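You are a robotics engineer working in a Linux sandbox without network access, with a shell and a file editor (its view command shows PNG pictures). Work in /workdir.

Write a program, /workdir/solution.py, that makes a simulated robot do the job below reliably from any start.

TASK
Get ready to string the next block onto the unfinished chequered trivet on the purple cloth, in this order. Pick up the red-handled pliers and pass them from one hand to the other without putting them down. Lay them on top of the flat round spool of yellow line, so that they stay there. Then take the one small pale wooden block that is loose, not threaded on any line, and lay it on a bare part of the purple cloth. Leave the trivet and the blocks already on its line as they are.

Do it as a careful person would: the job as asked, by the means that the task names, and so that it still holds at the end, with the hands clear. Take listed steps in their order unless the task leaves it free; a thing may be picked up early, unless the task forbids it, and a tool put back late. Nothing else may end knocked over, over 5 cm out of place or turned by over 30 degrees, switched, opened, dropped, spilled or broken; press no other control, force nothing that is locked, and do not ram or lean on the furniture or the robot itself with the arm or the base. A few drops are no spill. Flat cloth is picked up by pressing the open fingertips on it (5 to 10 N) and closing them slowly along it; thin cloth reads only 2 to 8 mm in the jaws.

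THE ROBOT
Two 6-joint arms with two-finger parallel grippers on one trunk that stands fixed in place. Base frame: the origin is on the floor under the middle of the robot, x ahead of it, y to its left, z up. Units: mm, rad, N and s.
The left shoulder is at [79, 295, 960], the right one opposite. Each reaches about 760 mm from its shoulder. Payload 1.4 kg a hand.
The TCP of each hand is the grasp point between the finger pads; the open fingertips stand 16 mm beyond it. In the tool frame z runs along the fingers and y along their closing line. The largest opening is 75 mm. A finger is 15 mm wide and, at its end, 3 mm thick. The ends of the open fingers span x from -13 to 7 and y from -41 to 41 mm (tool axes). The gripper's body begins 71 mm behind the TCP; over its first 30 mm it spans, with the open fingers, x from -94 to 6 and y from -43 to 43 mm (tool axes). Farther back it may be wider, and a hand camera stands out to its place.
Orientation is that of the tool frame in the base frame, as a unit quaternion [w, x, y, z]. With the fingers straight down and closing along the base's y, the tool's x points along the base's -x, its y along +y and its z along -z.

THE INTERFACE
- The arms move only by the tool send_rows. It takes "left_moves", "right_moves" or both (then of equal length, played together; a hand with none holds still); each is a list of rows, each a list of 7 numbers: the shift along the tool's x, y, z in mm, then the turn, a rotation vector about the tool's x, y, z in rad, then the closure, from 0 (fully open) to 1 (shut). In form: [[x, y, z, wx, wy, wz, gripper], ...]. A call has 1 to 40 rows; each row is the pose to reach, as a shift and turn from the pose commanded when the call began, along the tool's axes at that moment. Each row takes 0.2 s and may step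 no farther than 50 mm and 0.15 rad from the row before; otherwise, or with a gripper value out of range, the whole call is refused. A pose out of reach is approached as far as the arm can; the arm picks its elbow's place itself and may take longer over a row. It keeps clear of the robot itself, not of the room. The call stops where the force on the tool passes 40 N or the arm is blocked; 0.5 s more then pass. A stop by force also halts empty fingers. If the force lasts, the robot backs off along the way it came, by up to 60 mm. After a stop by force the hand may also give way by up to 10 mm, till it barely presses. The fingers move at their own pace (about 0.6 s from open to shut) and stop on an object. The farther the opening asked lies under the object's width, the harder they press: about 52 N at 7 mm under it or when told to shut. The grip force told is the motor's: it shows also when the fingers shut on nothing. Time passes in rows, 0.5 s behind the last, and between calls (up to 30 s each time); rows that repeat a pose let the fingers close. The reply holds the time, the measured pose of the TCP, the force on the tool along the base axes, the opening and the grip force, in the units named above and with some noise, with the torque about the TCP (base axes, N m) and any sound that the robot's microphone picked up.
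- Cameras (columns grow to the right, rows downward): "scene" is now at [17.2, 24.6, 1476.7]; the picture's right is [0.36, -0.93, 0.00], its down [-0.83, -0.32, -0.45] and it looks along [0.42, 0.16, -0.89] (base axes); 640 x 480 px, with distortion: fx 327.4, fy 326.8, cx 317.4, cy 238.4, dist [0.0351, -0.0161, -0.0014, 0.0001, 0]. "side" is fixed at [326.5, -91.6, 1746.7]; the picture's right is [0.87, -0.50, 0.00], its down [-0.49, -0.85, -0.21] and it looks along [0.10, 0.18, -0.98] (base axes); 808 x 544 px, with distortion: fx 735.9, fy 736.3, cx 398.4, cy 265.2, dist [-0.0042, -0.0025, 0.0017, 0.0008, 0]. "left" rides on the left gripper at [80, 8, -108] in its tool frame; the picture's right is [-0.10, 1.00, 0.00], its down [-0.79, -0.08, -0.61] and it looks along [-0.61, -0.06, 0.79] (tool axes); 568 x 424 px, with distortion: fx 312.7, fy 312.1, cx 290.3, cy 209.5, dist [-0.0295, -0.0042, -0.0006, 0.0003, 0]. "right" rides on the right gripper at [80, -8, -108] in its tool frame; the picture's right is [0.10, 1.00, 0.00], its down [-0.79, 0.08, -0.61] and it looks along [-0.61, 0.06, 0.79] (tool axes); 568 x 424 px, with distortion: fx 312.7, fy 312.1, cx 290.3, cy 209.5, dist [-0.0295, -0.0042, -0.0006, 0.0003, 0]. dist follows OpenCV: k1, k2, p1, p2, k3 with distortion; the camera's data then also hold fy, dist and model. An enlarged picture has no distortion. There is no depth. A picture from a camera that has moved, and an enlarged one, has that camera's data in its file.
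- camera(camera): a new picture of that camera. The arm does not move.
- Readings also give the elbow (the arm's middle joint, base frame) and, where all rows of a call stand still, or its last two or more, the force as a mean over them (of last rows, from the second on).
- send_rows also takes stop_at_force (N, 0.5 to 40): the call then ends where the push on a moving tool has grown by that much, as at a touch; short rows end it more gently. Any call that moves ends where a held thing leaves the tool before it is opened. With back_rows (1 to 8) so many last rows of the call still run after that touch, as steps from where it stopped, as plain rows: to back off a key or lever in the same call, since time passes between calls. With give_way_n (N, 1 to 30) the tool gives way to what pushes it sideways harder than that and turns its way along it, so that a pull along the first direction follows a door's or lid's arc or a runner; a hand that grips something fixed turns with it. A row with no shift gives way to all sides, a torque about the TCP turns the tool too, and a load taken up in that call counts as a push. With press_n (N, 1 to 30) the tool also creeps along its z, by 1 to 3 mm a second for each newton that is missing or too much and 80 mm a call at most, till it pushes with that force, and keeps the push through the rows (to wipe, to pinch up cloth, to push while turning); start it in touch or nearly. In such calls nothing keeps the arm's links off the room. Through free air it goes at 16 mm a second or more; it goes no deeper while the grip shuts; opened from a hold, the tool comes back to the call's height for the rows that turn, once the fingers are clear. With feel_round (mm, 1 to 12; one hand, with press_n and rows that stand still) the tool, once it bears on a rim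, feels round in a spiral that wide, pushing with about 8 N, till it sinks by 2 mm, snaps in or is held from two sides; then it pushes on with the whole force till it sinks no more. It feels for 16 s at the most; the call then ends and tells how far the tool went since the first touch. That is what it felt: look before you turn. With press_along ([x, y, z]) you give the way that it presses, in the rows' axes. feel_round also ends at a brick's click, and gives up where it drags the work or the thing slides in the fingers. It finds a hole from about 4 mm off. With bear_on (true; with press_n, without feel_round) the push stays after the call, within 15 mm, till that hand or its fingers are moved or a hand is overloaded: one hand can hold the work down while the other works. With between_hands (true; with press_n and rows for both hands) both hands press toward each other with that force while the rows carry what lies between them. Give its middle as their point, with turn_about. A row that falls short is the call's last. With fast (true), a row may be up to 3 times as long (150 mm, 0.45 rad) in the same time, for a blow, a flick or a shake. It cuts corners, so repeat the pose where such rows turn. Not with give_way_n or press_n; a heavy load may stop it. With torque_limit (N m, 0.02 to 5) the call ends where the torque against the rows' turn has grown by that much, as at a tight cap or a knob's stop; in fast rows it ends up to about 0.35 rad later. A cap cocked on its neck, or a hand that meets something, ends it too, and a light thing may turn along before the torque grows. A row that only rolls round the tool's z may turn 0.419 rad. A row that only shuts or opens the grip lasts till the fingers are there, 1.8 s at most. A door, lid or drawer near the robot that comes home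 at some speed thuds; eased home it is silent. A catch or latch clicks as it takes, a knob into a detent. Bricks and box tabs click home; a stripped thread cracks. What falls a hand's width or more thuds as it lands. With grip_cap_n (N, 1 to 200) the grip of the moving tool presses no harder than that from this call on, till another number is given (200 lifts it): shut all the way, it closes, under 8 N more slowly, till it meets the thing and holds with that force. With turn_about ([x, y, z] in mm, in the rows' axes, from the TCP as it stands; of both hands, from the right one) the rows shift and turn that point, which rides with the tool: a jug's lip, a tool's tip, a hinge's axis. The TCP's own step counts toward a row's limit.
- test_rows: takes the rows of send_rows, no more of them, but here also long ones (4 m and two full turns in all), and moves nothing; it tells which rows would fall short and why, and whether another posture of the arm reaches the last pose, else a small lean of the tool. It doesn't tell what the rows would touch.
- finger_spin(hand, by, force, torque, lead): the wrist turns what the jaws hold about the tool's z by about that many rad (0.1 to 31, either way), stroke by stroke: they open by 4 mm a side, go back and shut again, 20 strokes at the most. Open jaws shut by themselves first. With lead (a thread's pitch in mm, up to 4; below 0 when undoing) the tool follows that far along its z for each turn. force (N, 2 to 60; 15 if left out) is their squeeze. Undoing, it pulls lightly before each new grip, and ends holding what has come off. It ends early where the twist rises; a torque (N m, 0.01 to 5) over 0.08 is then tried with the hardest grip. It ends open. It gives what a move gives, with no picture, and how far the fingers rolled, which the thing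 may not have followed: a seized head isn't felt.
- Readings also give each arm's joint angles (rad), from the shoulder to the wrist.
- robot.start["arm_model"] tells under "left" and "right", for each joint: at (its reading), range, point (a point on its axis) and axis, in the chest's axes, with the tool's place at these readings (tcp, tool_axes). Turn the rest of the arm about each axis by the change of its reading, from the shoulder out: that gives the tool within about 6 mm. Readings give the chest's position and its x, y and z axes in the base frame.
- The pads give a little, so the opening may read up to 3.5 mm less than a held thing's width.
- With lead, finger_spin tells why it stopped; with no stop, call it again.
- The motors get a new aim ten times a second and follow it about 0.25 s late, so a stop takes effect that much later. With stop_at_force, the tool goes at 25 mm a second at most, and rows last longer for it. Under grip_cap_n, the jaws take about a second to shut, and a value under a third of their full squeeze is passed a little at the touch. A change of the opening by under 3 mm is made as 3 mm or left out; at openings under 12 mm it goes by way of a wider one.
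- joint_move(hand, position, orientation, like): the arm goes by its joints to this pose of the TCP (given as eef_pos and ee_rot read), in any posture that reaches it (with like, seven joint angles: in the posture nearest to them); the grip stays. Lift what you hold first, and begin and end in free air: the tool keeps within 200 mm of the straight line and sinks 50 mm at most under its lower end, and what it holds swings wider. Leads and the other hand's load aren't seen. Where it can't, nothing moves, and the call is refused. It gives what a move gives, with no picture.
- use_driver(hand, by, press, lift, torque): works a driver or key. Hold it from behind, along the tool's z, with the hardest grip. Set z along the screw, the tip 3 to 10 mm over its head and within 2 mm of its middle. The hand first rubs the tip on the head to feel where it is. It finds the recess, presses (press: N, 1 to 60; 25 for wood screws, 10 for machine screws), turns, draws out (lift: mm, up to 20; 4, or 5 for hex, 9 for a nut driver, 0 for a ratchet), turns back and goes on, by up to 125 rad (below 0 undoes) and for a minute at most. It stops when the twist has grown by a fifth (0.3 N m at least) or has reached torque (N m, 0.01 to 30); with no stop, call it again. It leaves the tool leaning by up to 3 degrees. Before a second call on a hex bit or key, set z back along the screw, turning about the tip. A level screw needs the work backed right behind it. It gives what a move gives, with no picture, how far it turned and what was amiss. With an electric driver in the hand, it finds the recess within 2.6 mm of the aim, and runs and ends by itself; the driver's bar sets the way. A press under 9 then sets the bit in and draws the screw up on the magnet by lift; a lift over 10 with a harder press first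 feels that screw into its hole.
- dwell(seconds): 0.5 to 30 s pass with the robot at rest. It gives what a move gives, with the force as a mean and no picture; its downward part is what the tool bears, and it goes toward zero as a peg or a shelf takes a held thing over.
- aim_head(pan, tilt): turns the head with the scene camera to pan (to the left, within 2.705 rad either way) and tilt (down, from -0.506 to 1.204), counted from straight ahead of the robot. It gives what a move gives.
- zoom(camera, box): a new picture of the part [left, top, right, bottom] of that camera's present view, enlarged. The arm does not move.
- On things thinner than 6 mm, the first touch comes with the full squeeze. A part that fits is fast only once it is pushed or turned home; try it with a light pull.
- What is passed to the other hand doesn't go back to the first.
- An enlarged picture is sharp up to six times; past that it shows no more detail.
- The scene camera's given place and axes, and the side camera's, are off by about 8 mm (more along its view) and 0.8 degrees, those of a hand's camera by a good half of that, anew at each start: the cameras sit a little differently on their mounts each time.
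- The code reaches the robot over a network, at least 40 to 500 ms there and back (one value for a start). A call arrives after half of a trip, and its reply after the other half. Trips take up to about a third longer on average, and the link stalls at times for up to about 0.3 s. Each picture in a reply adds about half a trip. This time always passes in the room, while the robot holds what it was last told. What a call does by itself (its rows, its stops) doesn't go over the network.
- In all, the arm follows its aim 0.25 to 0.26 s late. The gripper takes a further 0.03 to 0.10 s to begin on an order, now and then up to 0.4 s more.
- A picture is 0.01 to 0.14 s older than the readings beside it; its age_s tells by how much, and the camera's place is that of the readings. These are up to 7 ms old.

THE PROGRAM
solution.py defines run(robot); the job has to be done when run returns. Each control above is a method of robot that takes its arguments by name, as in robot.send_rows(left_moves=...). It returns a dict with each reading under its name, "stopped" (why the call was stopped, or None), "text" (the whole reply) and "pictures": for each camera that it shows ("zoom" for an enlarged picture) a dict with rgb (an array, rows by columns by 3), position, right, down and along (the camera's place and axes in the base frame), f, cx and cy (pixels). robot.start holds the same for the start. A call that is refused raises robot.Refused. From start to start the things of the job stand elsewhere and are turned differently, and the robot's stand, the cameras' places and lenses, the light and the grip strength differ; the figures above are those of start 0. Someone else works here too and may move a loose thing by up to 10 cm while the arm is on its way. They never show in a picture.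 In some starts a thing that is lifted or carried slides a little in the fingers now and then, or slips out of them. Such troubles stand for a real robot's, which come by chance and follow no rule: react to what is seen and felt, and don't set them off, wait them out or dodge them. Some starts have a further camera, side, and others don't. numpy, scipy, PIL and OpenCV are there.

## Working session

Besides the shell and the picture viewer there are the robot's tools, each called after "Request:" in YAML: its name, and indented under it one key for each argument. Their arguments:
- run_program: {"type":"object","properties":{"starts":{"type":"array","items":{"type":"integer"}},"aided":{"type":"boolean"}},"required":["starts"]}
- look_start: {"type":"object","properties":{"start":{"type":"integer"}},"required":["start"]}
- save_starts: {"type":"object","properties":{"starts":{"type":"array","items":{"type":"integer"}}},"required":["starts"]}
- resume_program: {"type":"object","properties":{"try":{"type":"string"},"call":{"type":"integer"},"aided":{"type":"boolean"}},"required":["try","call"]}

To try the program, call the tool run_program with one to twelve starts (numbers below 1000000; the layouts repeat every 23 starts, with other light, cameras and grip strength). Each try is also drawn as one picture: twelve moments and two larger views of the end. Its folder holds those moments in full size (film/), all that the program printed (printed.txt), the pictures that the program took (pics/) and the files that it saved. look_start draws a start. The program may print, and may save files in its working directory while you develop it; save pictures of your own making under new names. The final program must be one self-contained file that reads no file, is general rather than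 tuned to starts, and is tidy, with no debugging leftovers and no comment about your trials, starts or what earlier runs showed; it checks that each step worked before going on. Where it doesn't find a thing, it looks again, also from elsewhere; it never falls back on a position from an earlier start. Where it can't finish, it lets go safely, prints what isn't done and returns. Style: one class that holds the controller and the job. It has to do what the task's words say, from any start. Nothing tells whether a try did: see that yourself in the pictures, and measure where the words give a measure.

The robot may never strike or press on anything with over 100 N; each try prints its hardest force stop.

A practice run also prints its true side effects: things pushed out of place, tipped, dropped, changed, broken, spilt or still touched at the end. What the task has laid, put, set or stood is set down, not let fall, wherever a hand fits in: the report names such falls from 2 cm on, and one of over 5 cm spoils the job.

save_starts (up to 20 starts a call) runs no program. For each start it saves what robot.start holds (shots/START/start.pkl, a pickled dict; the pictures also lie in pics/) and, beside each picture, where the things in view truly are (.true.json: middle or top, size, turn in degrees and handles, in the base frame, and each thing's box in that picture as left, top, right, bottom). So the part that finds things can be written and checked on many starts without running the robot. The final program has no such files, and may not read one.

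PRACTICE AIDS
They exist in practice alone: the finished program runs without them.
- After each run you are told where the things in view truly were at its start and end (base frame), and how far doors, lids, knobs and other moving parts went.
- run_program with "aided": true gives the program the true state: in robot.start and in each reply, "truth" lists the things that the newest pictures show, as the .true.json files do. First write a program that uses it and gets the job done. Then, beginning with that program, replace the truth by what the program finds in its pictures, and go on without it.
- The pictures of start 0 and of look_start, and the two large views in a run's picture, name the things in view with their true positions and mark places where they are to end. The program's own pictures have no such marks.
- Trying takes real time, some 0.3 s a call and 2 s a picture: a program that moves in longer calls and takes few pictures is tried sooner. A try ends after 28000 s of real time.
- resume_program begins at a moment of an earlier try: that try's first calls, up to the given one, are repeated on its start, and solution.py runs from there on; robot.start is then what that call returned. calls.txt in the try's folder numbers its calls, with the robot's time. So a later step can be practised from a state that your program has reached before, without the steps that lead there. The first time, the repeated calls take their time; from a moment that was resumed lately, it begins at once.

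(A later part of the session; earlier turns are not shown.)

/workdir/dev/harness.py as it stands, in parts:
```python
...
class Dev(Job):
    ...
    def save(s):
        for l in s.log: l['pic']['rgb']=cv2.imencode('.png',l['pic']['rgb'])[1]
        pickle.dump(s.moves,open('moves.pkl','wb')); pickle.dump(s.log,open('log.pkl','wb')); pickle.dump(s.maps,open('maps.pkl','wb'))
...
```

View /tmp/m166b.png

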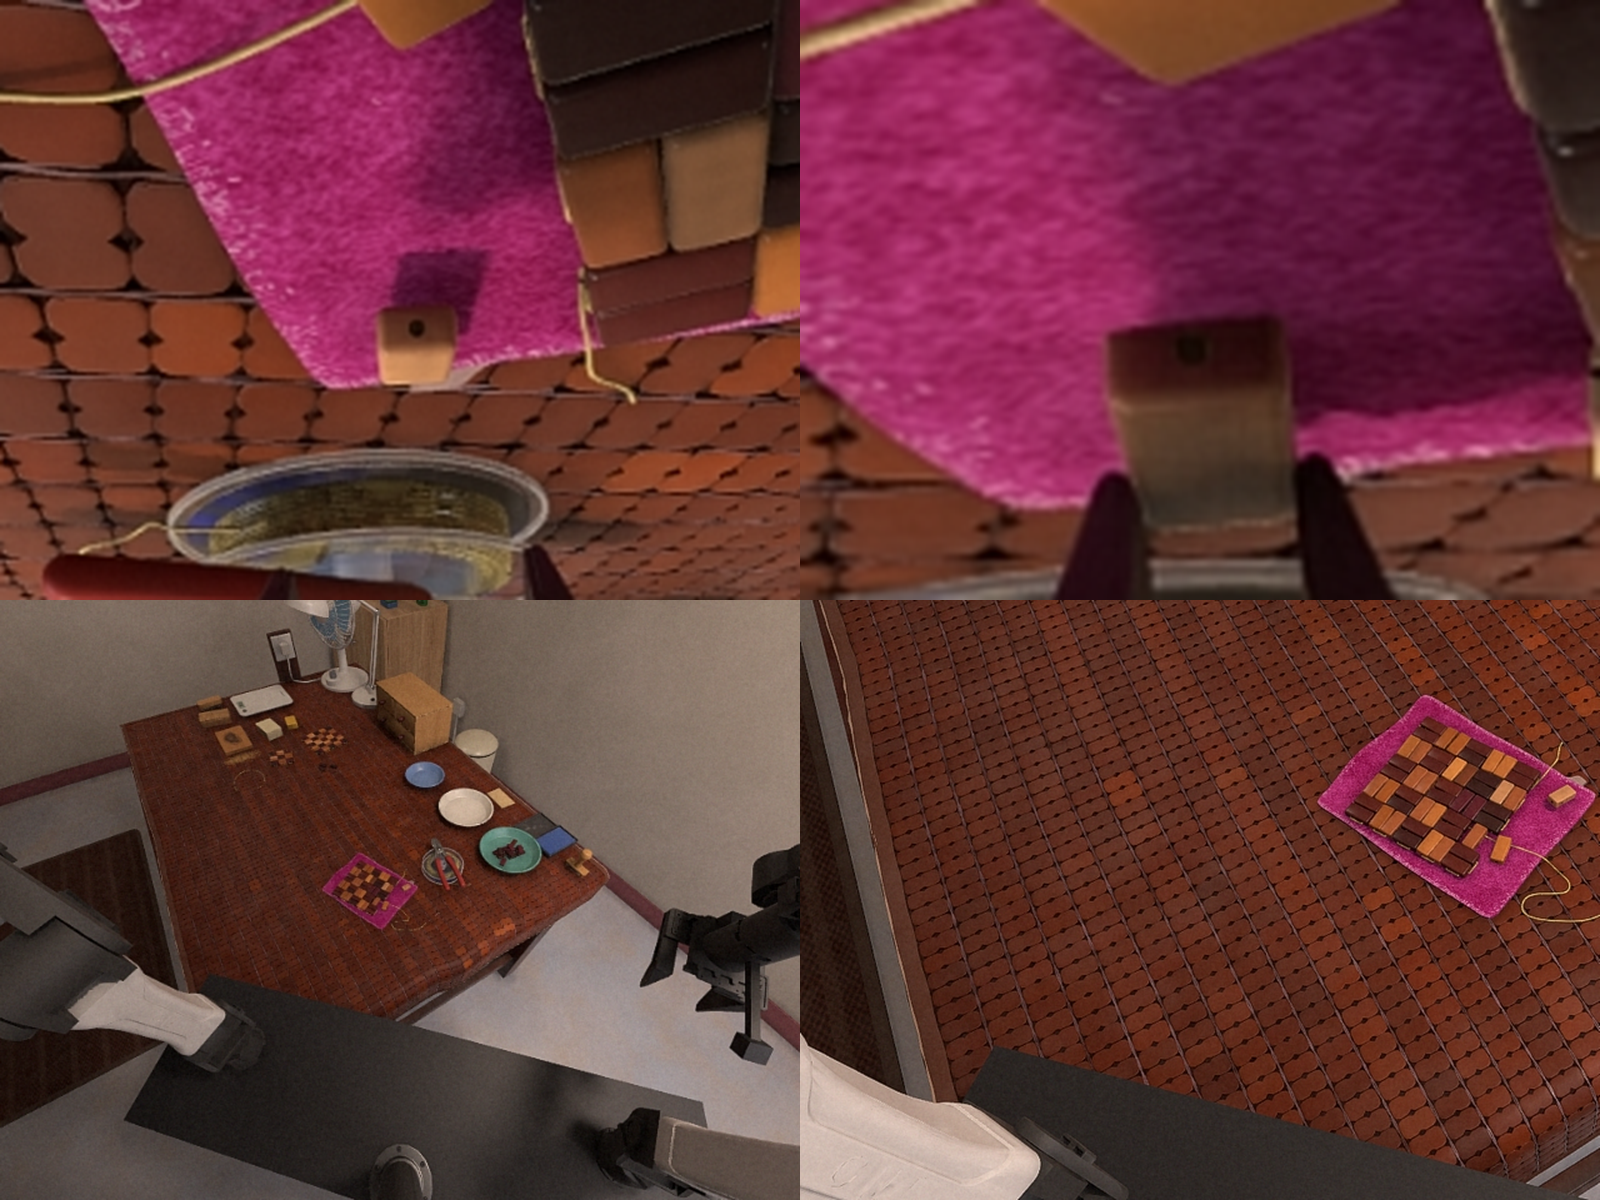

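```bash
cd /workdir && for s in 171 174; do d=runs/032_start$s; ls $d/pics/*.png | sed -E 's/.*\/([0-9]+)_([a-z]).*/\1\2/' | tr '\n' ' '; echo; echo; done; cat dev/parts/d_motion.py
```

```text
000l 000r 000s 000s 001l 002r 008s 009z 010z 011z 012z 017l 019l 022l 025l 034s 035z 036z 037z 038z 043l 045l 048l 051l 055l 062l 066r 069r 072r 074r 079r 087r 090r 092r 095r 102r 106s 107z 108z 109z 110z 115l 117l 119l 122l 125l 127l 129l 132l 134l 140l 145s 146z 147z 148z 149z 

000l 000r 000s 000s 001l 002r 008s 009z 010z 011z 012z 015l 017l 020l 022l 026l 032l 035r 037r 040r 042r 047r 055r 058r 060r 063r 064r 067r 069r 071r 074r 080r 085s 086z 087z 088z 089z 094l 096l 098l 101l 106l 113r 115r 117r 119r 123r 125r 127r 129r 131r 138r 141s 142z 143z 144z 145z 



class Job:
    """Drives the robot through the job."""

    def __init__(self, robot):
        self.robot = robot
        self.state = robot.start
        self.command = {hand: self.reading(hand) for hand in SIDE}   # the pose that each arm was last told
        self.trim = {hand: np.zeros(6) for hand in SIDE}             # shift and turn that commands need on top
        self.offset = {hand: np.zeros(6) for hand in SIDE}           # true shift and turn against the reading
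        self.mount = {hand: [] for hand in SIDE}                     # measurements of its camera's shift on the mount
        self.hue = {hand: MAT_HUE for hand in SIDE}                  # of the mat, in that hand's camera
        self.asked = {hand: FULL_OPENING for hand in SIDE}           # the opening last asked for
        self.held = {hand: None for hand in SIDE}                    # name and pose in the tool frame
        self.places = dict.fromkeys([*OUTLINES, "cloth"])            # poses of the lying things, None if unknown
        self.last_known = {}                                         # where each of them was last known to be
        self.seen_by = {}                                            # which hand last saw each of them
        self.missed = {}                                             # where a hand last looked for each in vain
        self.setbacks = []                                           # tool poses at which something went wrong
        self.gape = 0.0                                              # how far open the pliers lie
        self.mat_yaw = 0.0
        self.eye = None                                              # where the map was seen from
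        self.table = self.bare = self.trivet = self.clutter = np.zeros(MAP_SHAPE, bool)   # masks on the map
        self.relief = np.full(MAP_SHAPE, TABLE + CLUTTER_HEIGHT)     # top of whatever stands on the table
        self.free = np.zeros(MAP_SHAPE)                              # distance to those things and the table's edge
        self.off_clutter = np.zeros(MAP_SHAPE)                       # distance to those that are not part of the job
        self.taker = None                                            # the hand that the pliers were passed to
        self.laid = {"pliers": False, "block": False}

    # ------------------------------------------------------------------------------------------ the arms

    def reading(self, hand):
        w, x, y, z = self.state[hand + "_ee_rot"]
        return np.array(self.state[hand + "_eef_pos"], float), Rotation.from_quat([x, y, z, w]).as_matrix()

    def joints(self, hand):
        return np.delete(np.array(self.state[hand + "_joint angles"], float), 2)

    def opening(self, hand):
        return self.state[hand + "_opening"]

    def pose(self, hand):
        """Where the hand is believed to be."""
        return offset_pose(self.reading(hand), self.offset[hand])

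    def solve(self, hand, pose):
        """Joint readings at which the hand truly has this pose, and the room left to the arm's limits."""
        return solve_arm(hand, offset_pose(pose, -self.offset[hand]))

    def clearance(self, hand, q, opening, held, landing=False):
        """The least gap from the hand and what it holds to the table's things and the robot's own body.

        In landing, the fingertips and what they hold may rest on whatever is under them.
        """
        pose, (shoulder, elbow, wrist, knuckle) = forward(hand, q)
        pose = offset_pose(pose, self.offset[hand])
        hull = hand_hull(opening)
        body, feet = placed(pose, hull), placed(pose, np.vstack([fingertips(opening), span_of(held)]))
        points = np.concatenate([body, feet], -2) - self.offset[hand][:3] * [1, 1, 0]
        housings = np.stack([wrist, knuckle], -2)
        underfoot = feet[..., 2] - on_map(self.relief, feet)
        gaps = [body[..., 2] - on_map(self.relief, body), np.where(landing & (underfoot > -3), np.inf, underfoot),
                housings[..., 2] - on_map(self.relief, housings) - 50, off_plate(points), off_plate(housings) - 50,
                off_segment(points, arm_base(hand) - 70 * UP, arm_base(hand)) - 60,
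                off_segment(points, shoulder, elbow) - 45,
                off_segment(points[..., np.flatnonzero(hull[:, 0] > 40), :], elbow, wrist) - 40]
        return np.concatenate(gaps, -1).min(-1)

    def gap_to_other_arm(self, hand, q):
        pose, (_, elbow, wrist, knuckle) = forward(hand, q)
        own = np.vstack([hand_hull(self.opening(hand))[::3], fingertips(self.opening(hand)), span_of(self.held[hand])])
        points = np.concatenate([placed(pose, own), np.stack([wrist, knuckle, (elbow + wrist) / 2], -2)], -2)
        other = OTHER[hand]
        pose, chain = forward(other, self.joints(other))
        palm, camera_root, camera = placed(pose, np.array([[-35, 0, -45.0], [0, 0, -115], [95, 0, -115]]))
        links = [(a, b, 75) for a, b in zip(chain, chain[1:] + (palm,))] + [(camera_root, camera, 35)]
        if self.held[other]:
            links.append((*placed(pose, span_of(self.held[other])[[0, -1]]), 40))
        return np.min([off_segment(points, a, b).min(-1) - radius for a, b, radius in links], 0)

    def send(self, hand, poses, **options):
        """Plays commanded poses as rows.  False if the call was stopped or fell short."""
        shifts, axes = compose(inverse(self.command[hand]), poses)
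        rows = [np.zeros(6)]
        for goal in np.hstack([shifts, turn_of(axes)]):
            step = goal - rows[-1]
            parts = int(max(np.linalg.norm(step[:3]) / 48, np.linalg.norm(step[3:]) / 0.145)) + 1
            rows += list(np.linspace(rows[-1], goal, parts + 1)[1:])
        rows, closure = rows[:41], 1 - self.asked[hand] / FULL_OPENING
        moves = [[*map(float, row), closure] for row in rows[1:]]
        self.state = self.robot.send_rows(**{hand + "_moves": moves}, **options)
        for side in SIDE:
            if self.held[side] and self.opening(side) < 2.5:
                self.last_known[self.held[side][0]], self.held[side] = self.pose(side)[0], None
        if self.state["stopped"]:
            self.command[hand], self.trim[hand] = self.reading(hand), np.zeros(6)
            return False
        reached, short = rows[-1], re.search(FELL_SHORT, self.state["text"])
        if short:
            reached, step = rows[int(short[1])], rows[int(short[1])] - rows[int(short[1]) - 1]
            sizes = np.linalg.norm(step.reshape(2, 3), axis=1) + [1, 0.01]
            missing = np.array([float(short[2]), float(short[3])]) / sizes
            reached = reached - min(missing.max(), 1) * step
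        self.command[hand] = compose(self.command[hand], (reached[:3], turned(reached[3:])))
        return not short

    def follow(self, hand, path, pace, learn=True):
        """Follows a path of joint readings at about pace mm a row, easing in and out.

        Each joint is led by its friction's play and by the load's sag; what error is left trims later commands.
        """
        (positions, axes), _ = forward(hand, path)
        efforts = np.max([np.linalg.norm(np.diff(positions, axis=0), axis=1) / pace,
                          angle_between(axes[:-1], axes[1:]) / 0.08, np.abs(np.diff(path, axis=0)).max(1) / 0.08], 0)
        done = np.concatenate([[0], np.cumsum(efforts + 1e-6)])
        legs = np.linspace(0, done[-1], int(done[-1] / 23) + 2)
        weight = WEIGHTS[self.held[hand][0]] if self.held[hand] else 0.0
        last, lead = path[0], np.zeros(6)
        for begin, end in zip(legs, legs[1:]):
            share = np.linspace(0, 1, int(1.5 * (end - begin)) + 3)[1:]
            at = begin + (end - begin) * share ** 2 * (3 - 2 * share)
            aims = np.stack([np.interp(at, done, joint) for joint in path.T], 1)
            for aim in aims:
                moves = np.abs(aim - last) > 2e-3
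                lead, last = np.where(moves, np.sign(aim - last), lead), np.where(moves, aim, last)
                aim += lead * play(hand, aim) - sag(hand, aim, weight)
            if not self.send(hand, offset_pose(forward(hand, aims)[0], self.trim[hand])):
                return False
        if learn:
            position, reached = self.reading(hand)
            error = np.concatenate([positions[-1] - position, turn_of(axes[-1] @ reached.T)])
            limit = np.repeat([25, 0.08], 3)
            self.trim[hand] = np.clip(self.trim[hand] + 0.5 * error, -limit, limit)
        return True

    def line(self, hand, goal, pace=10, learn=True, start=None):
        """Goes straight to a pose, from the hand's own or from the one that it is pressing towards."""
        position, axes = start or self.pose(hand)
        share = np.linspace(0, 1, 16)[:, None]
        path, room = self.solve(hand, (position + share * (goal[0] - position),
                                       turned(share * turn_of(goal[1] @ axes.T)) @ axes))
        return room[3:].min() > -2 and self.follow(hand, path, pace, learn)

    def travel(self, hand, goal):
        """Goes to a pose along a curve in joint space that keeps clear of everything, and a load over bare table."""
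        start, (end, room) = self.joints(hand), self.solve(hand, goal)
        share = np.linspace(0, 1, 31)[:, None]
        bows = np.hstack([3 * share * (1 - share) ** 2, 3 * share ** 2 * (1 - share)])

        def paths(bends):
            return start + share * (end - start) + bows @ bends.reshape(-1, 2, 6)

        def gaps(q):
            return np.minimum(self.clearance(hand, q, self.opening(hand), self.held[hand]),
                              self.gap_to_other_arm(hand, q))

        def cost(bends):
            q = paths(bends)
            positions, gap = forward(hand, q)[0][0], gaps(q)
            fall = short_of(on_map(self.free, positions), 50) / 12 + (positions[..., 2] - TABLE) / 60
            return (np.linalg.norm(np.diff(positions, axis=1), axis=2).sum(1) / 100
                    + np.linalg.norm(np.diff(q, axis=1), axis=2).sum(1) + bool(self.held[hand]) * fall.mean(1)
                    + (short_of(gap, 40) ** 2).mean(1) / 30 + short_of(gap.min(1), least + 4)
                    + short_of(joint_room(q), 6).mean(1) * 3 + short_of(joint_room(q), 0).max(1) * 5)

        if room < 0 or gaps(end) < -8:
            return False
        least = min(gaps(np.stack([start, end])).min(), 28) - 8
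        for spread in (0.2, 0.7):
            path = paths(minimise(cost, np.zeros(12), spread, rounds=12, count=80)[0])[0]
            if gaps(path).min() >= least:
                return self.follow(hand, path, 16 if self.held[hand] else 30)
        return False

    def rise(self, hand):
        """Draws the hand back from the table, as far as it needs to and has room to."""
        distances = np.arange(0, 91, 10.0)
        poses = backed_off(self.pose(hand), distances)
        q, room = self.solve(hand, poses)
        gap = self.clearance(hand, q, self.opening(hand), self.held[hand])
        goal = cheapest(short_of(gap, 50) + 10 * short_of(room, 1) + 2 * short_of(room, 8) + distances / 100, poses)[1]
        return np.linalg.norm(goal[0] - poses[0][0]) < 1 or self.line(hand, goal, pace=7)

    def park(self, hand):
        """Takes an empty hand out of the way of the other one and of the head's view."""
        position, yaw = PARKING[hand]
        if not self.held[hand] and np.linalg.norm(self.pose(hand)[0] - position) > 40:
            self.rise(hand)
            self.travel(hand, (position, pointing_down(yaw, 0.1)))

    def grip(self, hand, opening, force=200):
        """Sets the opening and waits for the fingers."""
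        self.asked[hand] = float(np.clip(opening, 0, FULL_OPENING))
        position, axes = self.command[hand]
        self.send(hand, (position[None], axes[None]), grip_cap_n=force)

    # ------------------------------------------------------------------------------------------ the cameras

    def picture(self, camera, box=None):
        reply = self.robot.camera(camera=camera) if box is None else self.robot.zoom(camera=camera, box=box)
        picture = dict(reply["pictures"][camera if box is None else "zoom"])
        axes = np.stack([picture["right"], picture["down"], picture["along"]], 1)
        picture["pose"] = np.array(picture["position"], float), turned(turn_of(axes))
        return picture

    def hand_picture(self, hand):
        """A picture of a hand's camera, posed in the tool frame.  Open fingers show how the camera truly sits."""
        picture = self.picture(hand)
        if not self.holder("pliers"):
            self.hue[hand] = hue_of_mat(picture["rgb"], self.hue[hand])
        picture["layers"] = colour_layers(picture["rgb"], self.hue[hand])
        position, axes = picture["pose"] = compose(inverse(self.reading(hand)), picture["pose"])
        if self.opening(hand) > 30 and not self.held[hand]:
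            outline, fingers = finger_outline(self.opening(hand)), (np.zeros(3), np.eye(3))
            for spread in ([6, 5, 8], [4, 4, 4], [4, 4, 4], [4, 4, 4]):
                fingers, match, _ = fit_outline(picture, outline, fingers, spread + [0, 0, 0], 1.5)
            if match > 0.5:
                self.mount[hand].append(-fingers[0])
        picture["pose"] = position + np.median(self.mount[hand] or [np.zeros(3)], 0), axes
        return hidden(picture, gripper_pieces(self.opening(hand)))

    def look(self, hand):
        """A hand picture of the table, placed in the base frame after levelling the hand by the mat's weave."""
        picture = self.hand_picture(hand)
        if self.held[hand]:
            self.check_grip(hand, picture)
            picture = hidden(picture, pieces_of(self.held[hand]))
        flat = distance_from(~(self.table | BY_PLATE)) > DRAPE
        self.offset[hand] = weave_offset(picture, self.reading(hand), self.mat_yaw, flat, self.offset[hand])
        return dict(picture, pose=compose(self.pose(hand), picture["pose"]))

    def check_grip(self, hand, picture):
        """Measures how held pliers sit in the fingers, for they may slide or swing."""
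        name, pose = self.held[hand] or (None, None)
        if name == "pliers":
            for seen, match, share in fit_held_pliers(picture, pose, [4, 4, 4, 0.05, 0.06, 0.1], pads_on(pose)):
                if match > 0.65 and share > 0.25 and (np.abs(pads_on(seen)) < [90, 7, 18]).all():
                    self.held[hand] = name, seen
                    break

    def survey(self):
        """Maps the table with the head's camera and notes where the things lie."""
        for hand in SIDE:
            self.park(hand)
        self.state = self.robot.aim_head(pan=0.25, tilt=1.0)
        pictures = [self.picture("scene")]
        for column, row in project(pictures[0], SURVEY_SPOTS).astype(int).tolist():
            pictures.append(self.picture("scene", [column - 110, row - 82, column + 110, row + 83]))
        plan = plan_view(pictures)
        plan["layers"] = colour_layers(plan["rgb"], hue_of_mat(plan["rgb"], MAT_HUE))
        mat = largest(grown(blur(plan["layers"]["mat"], 2.5) > 0.5, -2))
        if self.eye is None:
            self.eye, self.mat_yaw = plan["pose"][0], weave_yaw(plan, mat)
            self.table = filled(largest(grown(mat, -8)), convex=True)
        plan = masked(plan, BY_PLATE & ~grown(grown(mat, 16), -14))
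        self.places["cloth"] = self.places["cloth"] or self.find_cloth(plan)
        if not any(self.held.values()):
            things = filled(grown(self.table, -14) & ~grown(mat, 2)) & ~grown(self.bare | self.trivet, 6)
            self.clutter = grown(grown(things, -8), 8)
        self.seen_by.clear()
        self.note("spool", self.find(plan, "spool", self.where("spool")) or self.places["spool"])
        if not self.holder("pliers"):
            pliers = self.find(plan, "pliers", self.where("pliers"))
            if self.laid["pliers"] and pliers and self.off_centre(pliers) > WELL_LAID + 10:
                self.laid = dict.fromkeys(self.laid, False)
            self.note("pliers", pliers or self.laid["pliers"] and self.places["pliers"] or None)
        if not self.holder("block"):
            self.note("block", self.find(plan, "block", self.where("block") & pale_spots(plan)))

    def find_cloth(self, picture):
        """Maps the cloth and what lies on it, if all of it is in view.  Gives its barest spot, or None."""
        purple = blur(np.nan_to_num(sample(picture, picture["layers"]["cloth"], MAP_GRID)), 1) > 0.4
        cloth = filled(largest(grown(purple, 2)), convex=True)
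        if cloth.sum() * MAP_CELL ** 2 < 0.85 * CLOTH_AREA:
            return None
        self.bare, self.trivet = cloth & purple, grown(grown(cloth & ~purple, -3), 3)
        room = np.minimum(distance_from(~self.bare), distance_from(self.trivet) - 3)
        return best_spot(blur(room, 4)) + 2 * UP, np.eye(3)

    def find(self, picture, name, where):
        """The pose of a thing in a picture, or None.  Once passed, the pliers may also lie on the spool."""
        if name == "cloth":
            return self.find_cloth(picture)
        spool = self.places["spool"]
        if name == "pliers" and self.taker and spool:
            pliers = find_thing(picture, name, where & grown(footprint("spool", spool), 40), spool[0][2])
            if pliers and self.off_centre(pliers) < SPOOL_RADIUS:
                return pliers
        pose = find_thing(picture, name, where, last=self.last_known.get(name))
        if pose and name == "pliers":
            self.gape = gape_of(picture, pose)
        return pose

    def off_centre(self, pliers):
        """How far the pliers' balance point is from the middle of the spool's top; inf if they lie lower."""
        spool = self.places["spool"][0]
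        return level_distance(placed(pliers, BALANCE["pliers"][None])[0], spool) if pliers[0][2] > spool[2] else np.inf

    def where(self, name):
        """The part of the map where it is worth looking for a thing."""
        near = within(arm_base("left"), 790) | within(arm_base("right"), 790)
        where = near & (distance_from(self.table) < 60) & ~grown(self.trivet, 3)
        if name == "block":
            where &= self.table & ~self.clutter & (distance_from(self.trivet) > 14)
            for other in ("spool", "pliers"):
                if self.places[other]:
                    where &= ~footprint(other, self.places[other])
        return where

    def note(self, name, pose):
        """Puts a thing on the map, or takes it off, and works out the relief anew."""
        self.places[name] = pose
        if pose:
            self.last_known[name] = pose[0]
        if pose and name in ("spool", "pliers"):
            self.clutter = grown(grown(self.clutter & (distance_from(footprint(name, pose)) > 18), -8), 8)
        raised = MAP_GRID + CLUTTER_HEIGHT * UP - self.eye
        rims = on_map(self.clutter, self.eye + raised * (TABLE - self.eye[2]) / raised[..., 2:])
        solids = [(self.trivet, 11), (self.clutter | rims, CLUTTER_HEIGHT)]
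        if "spool" in self.last_known:
            solids.append((within(self.last_known["spool"], SPOOL_RADIUS), SPOOL_HEIGHT))
        if self.laid["pliers"]:
            solids.append((footprint("pliers", self.places["pliers"]), SPOOL_HEIGHT + 2 * PLIERS_HALF_HEIGHT))
        distances = [distance_from(mask) for mask, _ in solids]
        self.relief = TABLE + np.max([height * (distance < 4 + height / 4)
                                      for distance, (_, height) in zip(distances, solids)], 0)
        self.off_clutter = distances[1]
        self.free = np.min(distances + [0.6 * (distance_from(~self.table) - DRAPE)], 0)

    def lookouts(self, hand, name):
        """Poses from which a hand sees the table piece by piece, beginning where a thing was last known to be."""
        spots = level_grid(MAP_ORIGIN + 70, 150, (9, 6), TABLE).reshape(-1, 3)
        spots = spots[on_map(self.table, spots) & (level_distance(spots, arm_base(hand)) < 720)]
        first = self.last_known.get(name, arm_base(hand) + [180, 0, 0]) * [1, 1, 0] + TABLE * UP
        veer, tilt, distance = grid_of([0, -0.6, 0.6], np.radians(np.arange(-40, 46, 5)), [130, 170])
        for spot in [first, *spots[np.argsort(level_distance(spots, first))][:7]]:
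            away = spot - arm_base(hand)
            axes = pointing_down(np.arctan2(away[1], away[0]) + veer, tilt)
            poses = spot - distance[:, None] * axes[..., 2], axes
            q, room = self.solve(hand, poses)
            gap = self.clearance(hand, q, self.opening(hand), self.held[hand])
            awkward = veer ** 2 + (tilt + 0.2) ** 2 - distance / 200
            cost, pose = cheapest(np.where((room > 6) & (gap > 35), awkward, np.inf), poses)
            if cost < np.inf:
                yield spot, pose

    def locate(self, name):
        """Finds a thing that is not on the map: from the head and, failing that, from the hands."""
        if not self.places[name]:
            self.survey()
        spot = self.last_known.get(name, SURVEY_SPOTS[0])
        hands = sorted(SIDE, key=lambda side: level_distance(spot, arm_base(side)))
        for hand in [side for side in hands if self.held[side]] or hands:
            for spot, pose in self.lookouts(hand, name):
                if self.places[name]:
                    return True
                if self.travel(hand, pose):
                    self.note(name, self.find(self.look(hand), name, self.where(name) & within(spot, 220)))
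            if not self.places[name]:
                self.park(hand)
        return bool(self.places[name])

    def align(self, expected, seen):
        """Shifts the hands against the map, so that a thing seen from one of them is where the map has it."""
        for hand in SIDE:
            self.offset[hand][:2] += (expected[0] - seen[0])[:2]

    def sight(self, hand, name):
        """Looks at a thing or a place from a hand and notes where it is.  False if it is not to be seen.

        At a hand's first sight, a small difference from the map is put down to the cameras, not to the thing.
        A rough likeness will do for a thing that this hand has seen already, or that the head has found there twice.
        """
        picture, expected = self.look(hand), self.places[name]
        first, self.seen_by[name] = self.seen_by.get(name) != hand, hand
        if name == "table":
            return True
        if name == "cloth":
            seen = track_cloth(picture, self.bare, expected)
            if seen:
                self.align(expected, seen)
            elif first:
                self.note(name, None)
            return bool(self.places[name])
        if not first and share_in_view(picture, name, expected) < LEAST_SHARE[name]:
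            return True
        seen = track_thing(picture, name, expected, 14 if first else 6)
        if not seen:
            seen = self.find(picture, name, self.where(name) & within(expected[0], 170))
        if not seen:
            twice = name in self.missed and level_distance(self.missed[name], expected[0]) < 10
            self.missed[name] = expected[0]
            if (twice or not first) and seems_there(picture, name, expected):
                return True
        if seen and name == "pliers":
            self.gape = gape_of(picture, seen)
        if seen and first and level_distance(seen[0], expected[0]) < 34:
            self.align(expected, seen)
            seen = np.append(expected[0][:2], seen[0][2]), seen[1]
        self.note(name, seen)
        return bool(seen)
```

```bash
cd /workdir && python3 - <<'E'
from PIL import Image, ImageDraw
items=[(171,'022_left'),(171,'025_left'),(171,'043_left'),(171,'055_left'),
(174,'047_right'),(174,'055_right'),(174,'058_right'),(174,'060_right'),(174,'063_right'),(174,'064_right'),(174,'067_right'),(174,'074_right')]
W,H=400,300
im=Image.new('RGB',(W*4,H*3))
for i,(s,n) in enumerate(items):
    p=Image.open(f'runs/032_start{s}/pics/{n}.png').convert('RGB')
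    c=p.resize((W,H),Image.LANCZOS)
    ImageDraw.Draw(c).text((5,5),f'{s} {n}',fill=(255,255,0))
    im.paste(c,((i%4)*W,(i//4)*H))
im.save('/tmp/m171.png')
E
sed -n 14,36p runs/032_start171/calls.txt
```

```text
14 48.2 s send_rows
15 48.5 s camera
16 53.3 s send_rows
17 53.6 s camera
18 60.7 s send_rows
19 61.1 s camera
20 67.4 s send_rows
21 70.2 s send_rows
22 72.7 s send_rows
23 78.0 s send_rows
24 79.3 s aim_head
25 79.7 s camera
26 80.2 s zoom
27 80.7 s zoom
28 81.3 s zoom
29 81.8 s zoom
30 98.8 s send_rows
31 104.2 s send_rows
32 104.5 s camera
33 108.6 s send_rows
34 109.0 s camera
35 113.2 s send_rows
36 113.6 s camera
```

View /tmp/m171.png

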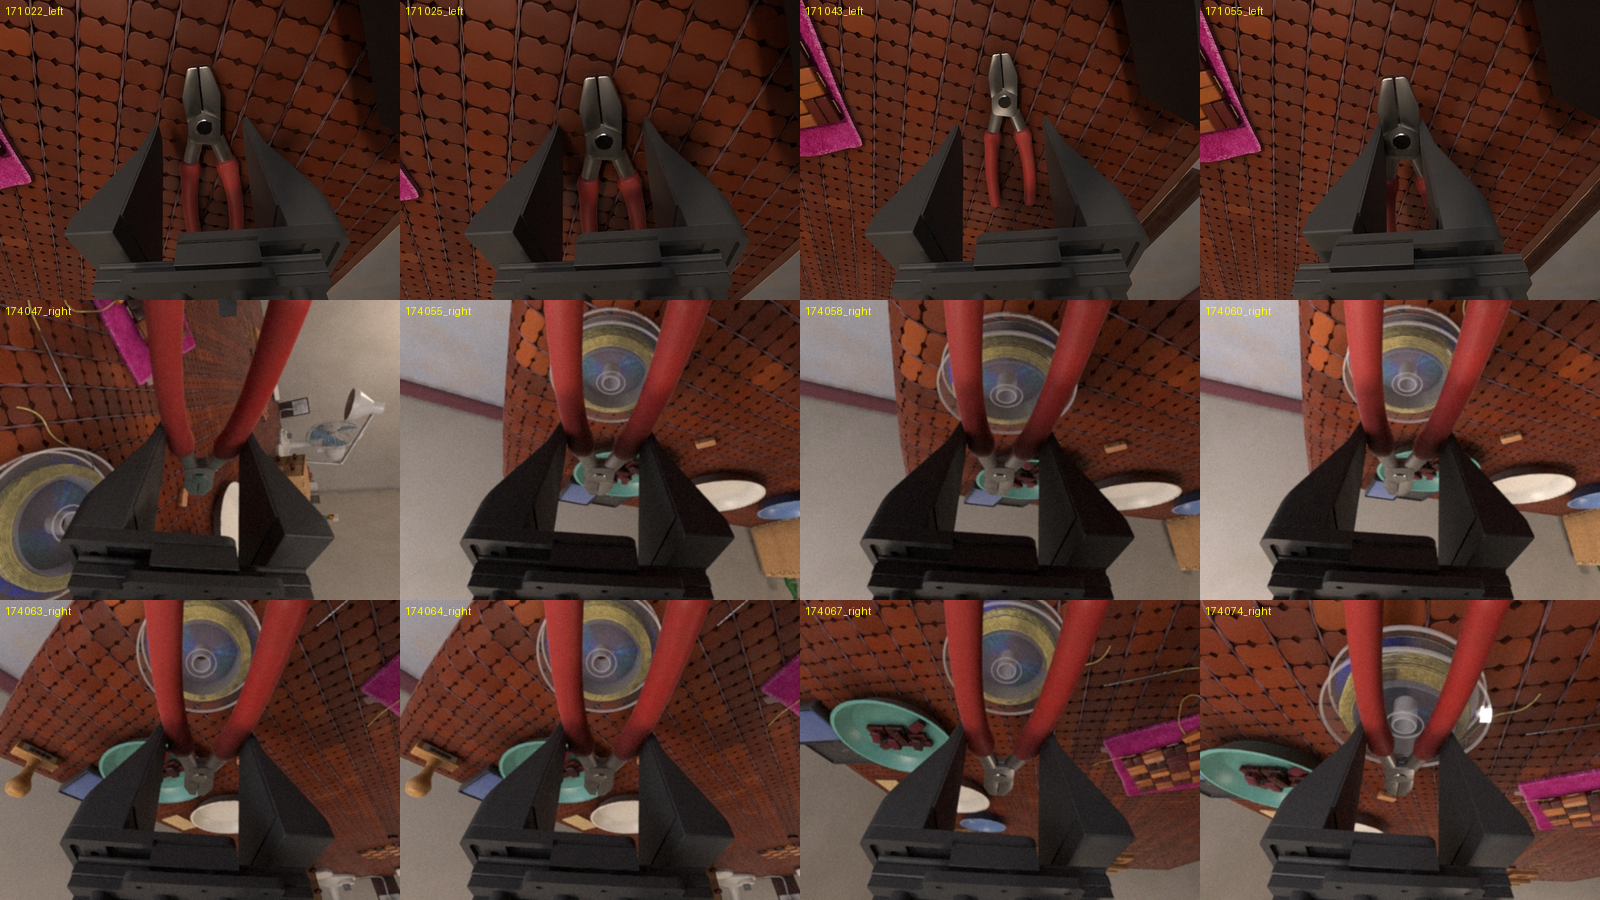

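```bash
cd /workdir && cat > solution.py <<'E'
def run(robot):
    s = robot.start
    print(s["stopped"], s["left_eef_pos"], s["left_opening"], s["left_grip_force"])
    print(s["text"][:500])
E
```

```text
(no output)
```

Request:
resume_program:
  try: "032_start171"
  call: 22

```text
start 171: the program ran to its end; ended at 73 s after 0 calls; force stops 0; side effects: none; picture: runs/034_start171/film.png
truly, at the start (base frame, mm): pliers middle [271.0, 441.0, 768.0], turned -113.0 degrees; line spool middle [451.0, -52.0, 771.0], turned 62.0 degrees; pale wooden block middle [600.0, 71.0, 764.0], turned 149.0 degrees; microfibre cloth middle [456.0, 251.0, 761.0], its own corners [[421.0, 371.0, 762.0], [345.0, 188.0, 762.0], [492.0, 129.0, 762.0], [566.0, 317.0, 762.0]], 100% lying open; block pair middle [391.0, 226.0, 767.0], turned to -0.1 degrees (shut 0.0, open 16.0); outer strung block middle [410.0, 196.0, 766.0], turned -3.0 degrees; block pair middle [399.0, 251.0, 767.0], turned to -0.1 degrees (shut 0.0, open 16.0); inner strung block middle [417.0, 221.0, 766.0], turned -17.0 degrees; working line middle [389.0, 152.0, 762.0]; block pair middle [424.0, 244.0, 766.0], turned to -0.1 degrees (shut 0.0, open 16.0); block pair middle [406.0, 276.0, 767.0], turned to -1.5 degrees (shut 0.0, open 16.0); block pair middle [441.0, 212.0, 766.0], turned to -0.1 degrees (shut 0.0, open 16.0); block pair middle [431.0, 268.0, 766.0], turned to -0.8 degrees (shut 0.0, open 16.0); spool line middle [411.0, -98.0, 763.0]; block pair middle [448.0, 236.0, 766.0], turned to -0.1 degrees (shut 0.0, open 16.0); block pair middle [414.0, 301.0, 767.0], turned to 0.0 degrees (shut 0.0, open 16.0)
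truly, at the end (base frame, mm): pliers middle [275.0, 441.0, 768.0], turned -113.0 degrees; line spool middle [451.0, -52.0, 771.0], turned 62.0 degrees; pale wooden block middle [600.0, 71.0, 764.0], turned 149.0 degrees; microfibre cloth middle [456.0, 251.0, 761.0], its own corners [[421.0, 371.0, 762.0], [345.0, 188.0, 762.0], [492.0, 129.0, 762.0], [566.0, 317.0, 762.0]], 100% lying open; block pair middle [421.0, 325.0, 767.0], turned to 0.1 degrees (shut 0.0, open 16.0); block pair middle [414.0, 301.0, 767.0], turned to 0.0 degrees (shut 0.0, open 16.0); block pair middle [406.0, 276.0, 767.0], turned to -1.5 degrees (shut 0.0, open 16.0); block pair middle [446.0, 318.0, 766.0], turned to 0.1 degrees (shut 0.0, open 16.0); block pair middle [399.0, 251.0, 767.0], turned to -0.1 degrees (shut 0.0, open 16.0); block pair middle [438.0, 293.0, 766.0], turned to 0.0 degrees (shut 0.0, open 16.0); block pair middle [431.0, 268.0, 766.0], turned to -0.8 degrees (shut 0.0, open 16.0); block pair middle [391.0, 226.0, 767.0], turned to -0.1 degrees (shut 0.0, open 16.0); block pair middle [424.0, 244.0, 766.0], turned to -0.1 degrees (shut 0.0, open 16.0); block pair middle [471.0, 310.0, 766.0], turned to 0.1 degrees (shut 0.0, open 16.0); block pair middle [463.0, 286.0, 766.0], turned to 0.0 degrees (shut 0.0, open 16.0); inner strung block middle [417.0, 221.0, 766.0], turned -17.0 degrees
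truly, parts that move: block pair turns from 0 (shut) to 16 (open) degrees: -0.1 at the start, -0.1 to -0.1 on the way, -0.1 at the end; block pair turns from 0 (shut) to 16 (open) degrees: -0.1 at the start, -0.1 to -0.1 on the way, -0.1 at the end; block pair turns from 0 (shut) to 16 (open) degrees: -0.1 at the start, -0.1 to -0.1 on the way, -0.1 at the end; block pair turns from 0 (shut) to 16 (open) degrees: -1.5 at the start, -1.5 to -1.5 on the way, -1.5 at the end; block pair turns from 0 (shut) to 16 (open) degrees: -0.1 at the start, -0.1 to -0.1 on the way, -0.1 at the end; block pair turns from 0 (shut) to 16 (open) degrees: -0.8 at the start, -0.8 to -0.8 on the way, -0.8 at the end; block pair turns from 0 (shut) to 16 (open) degrees: -0.1 at the start, -0.1 to -0.1 on the way, -0.1 at the end; block pair turns from 0 (shut) to 16 (open) degrees: 0 at the start, 0 to 0 on the way, 0 at the end
None [262.2, 401.2, 831.1] 0.0 45.4
time: 72.7
left_eef_pos: [262.2, 401.2, 831.1]
left_ee_rot: [-0.04, -0.546, 0.836, -0.034]
left_contact_force: [1.2, -0.5, -2.8]
left_ft_torque: [0.06, -0.05, 0.02]
left_opening: 0.0
left_grip_force: 45.4
left_joint angles: [-0.613, 0.227, 0.0, 2.231, 0.768, 1.506, 0.541]
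left_elbow: [125.1, 345.7, 1217.1]
right_eef_pos: [289.1, -359.8, 958.1]
right_ee_rot: [0.048, 0.126, 0.991, -0.006]
right_contact_force: [0.4, 0.0, -0.6]
right_ft_torque: [-0.02, 0.02, -0.02]
right_opening: 75.1
right_grip_for
```

```bash
cd /workdir && cp dev/job_v032.py solution.py && cmp solution.py dev/job.py && echo restored
```

```text
restored
```

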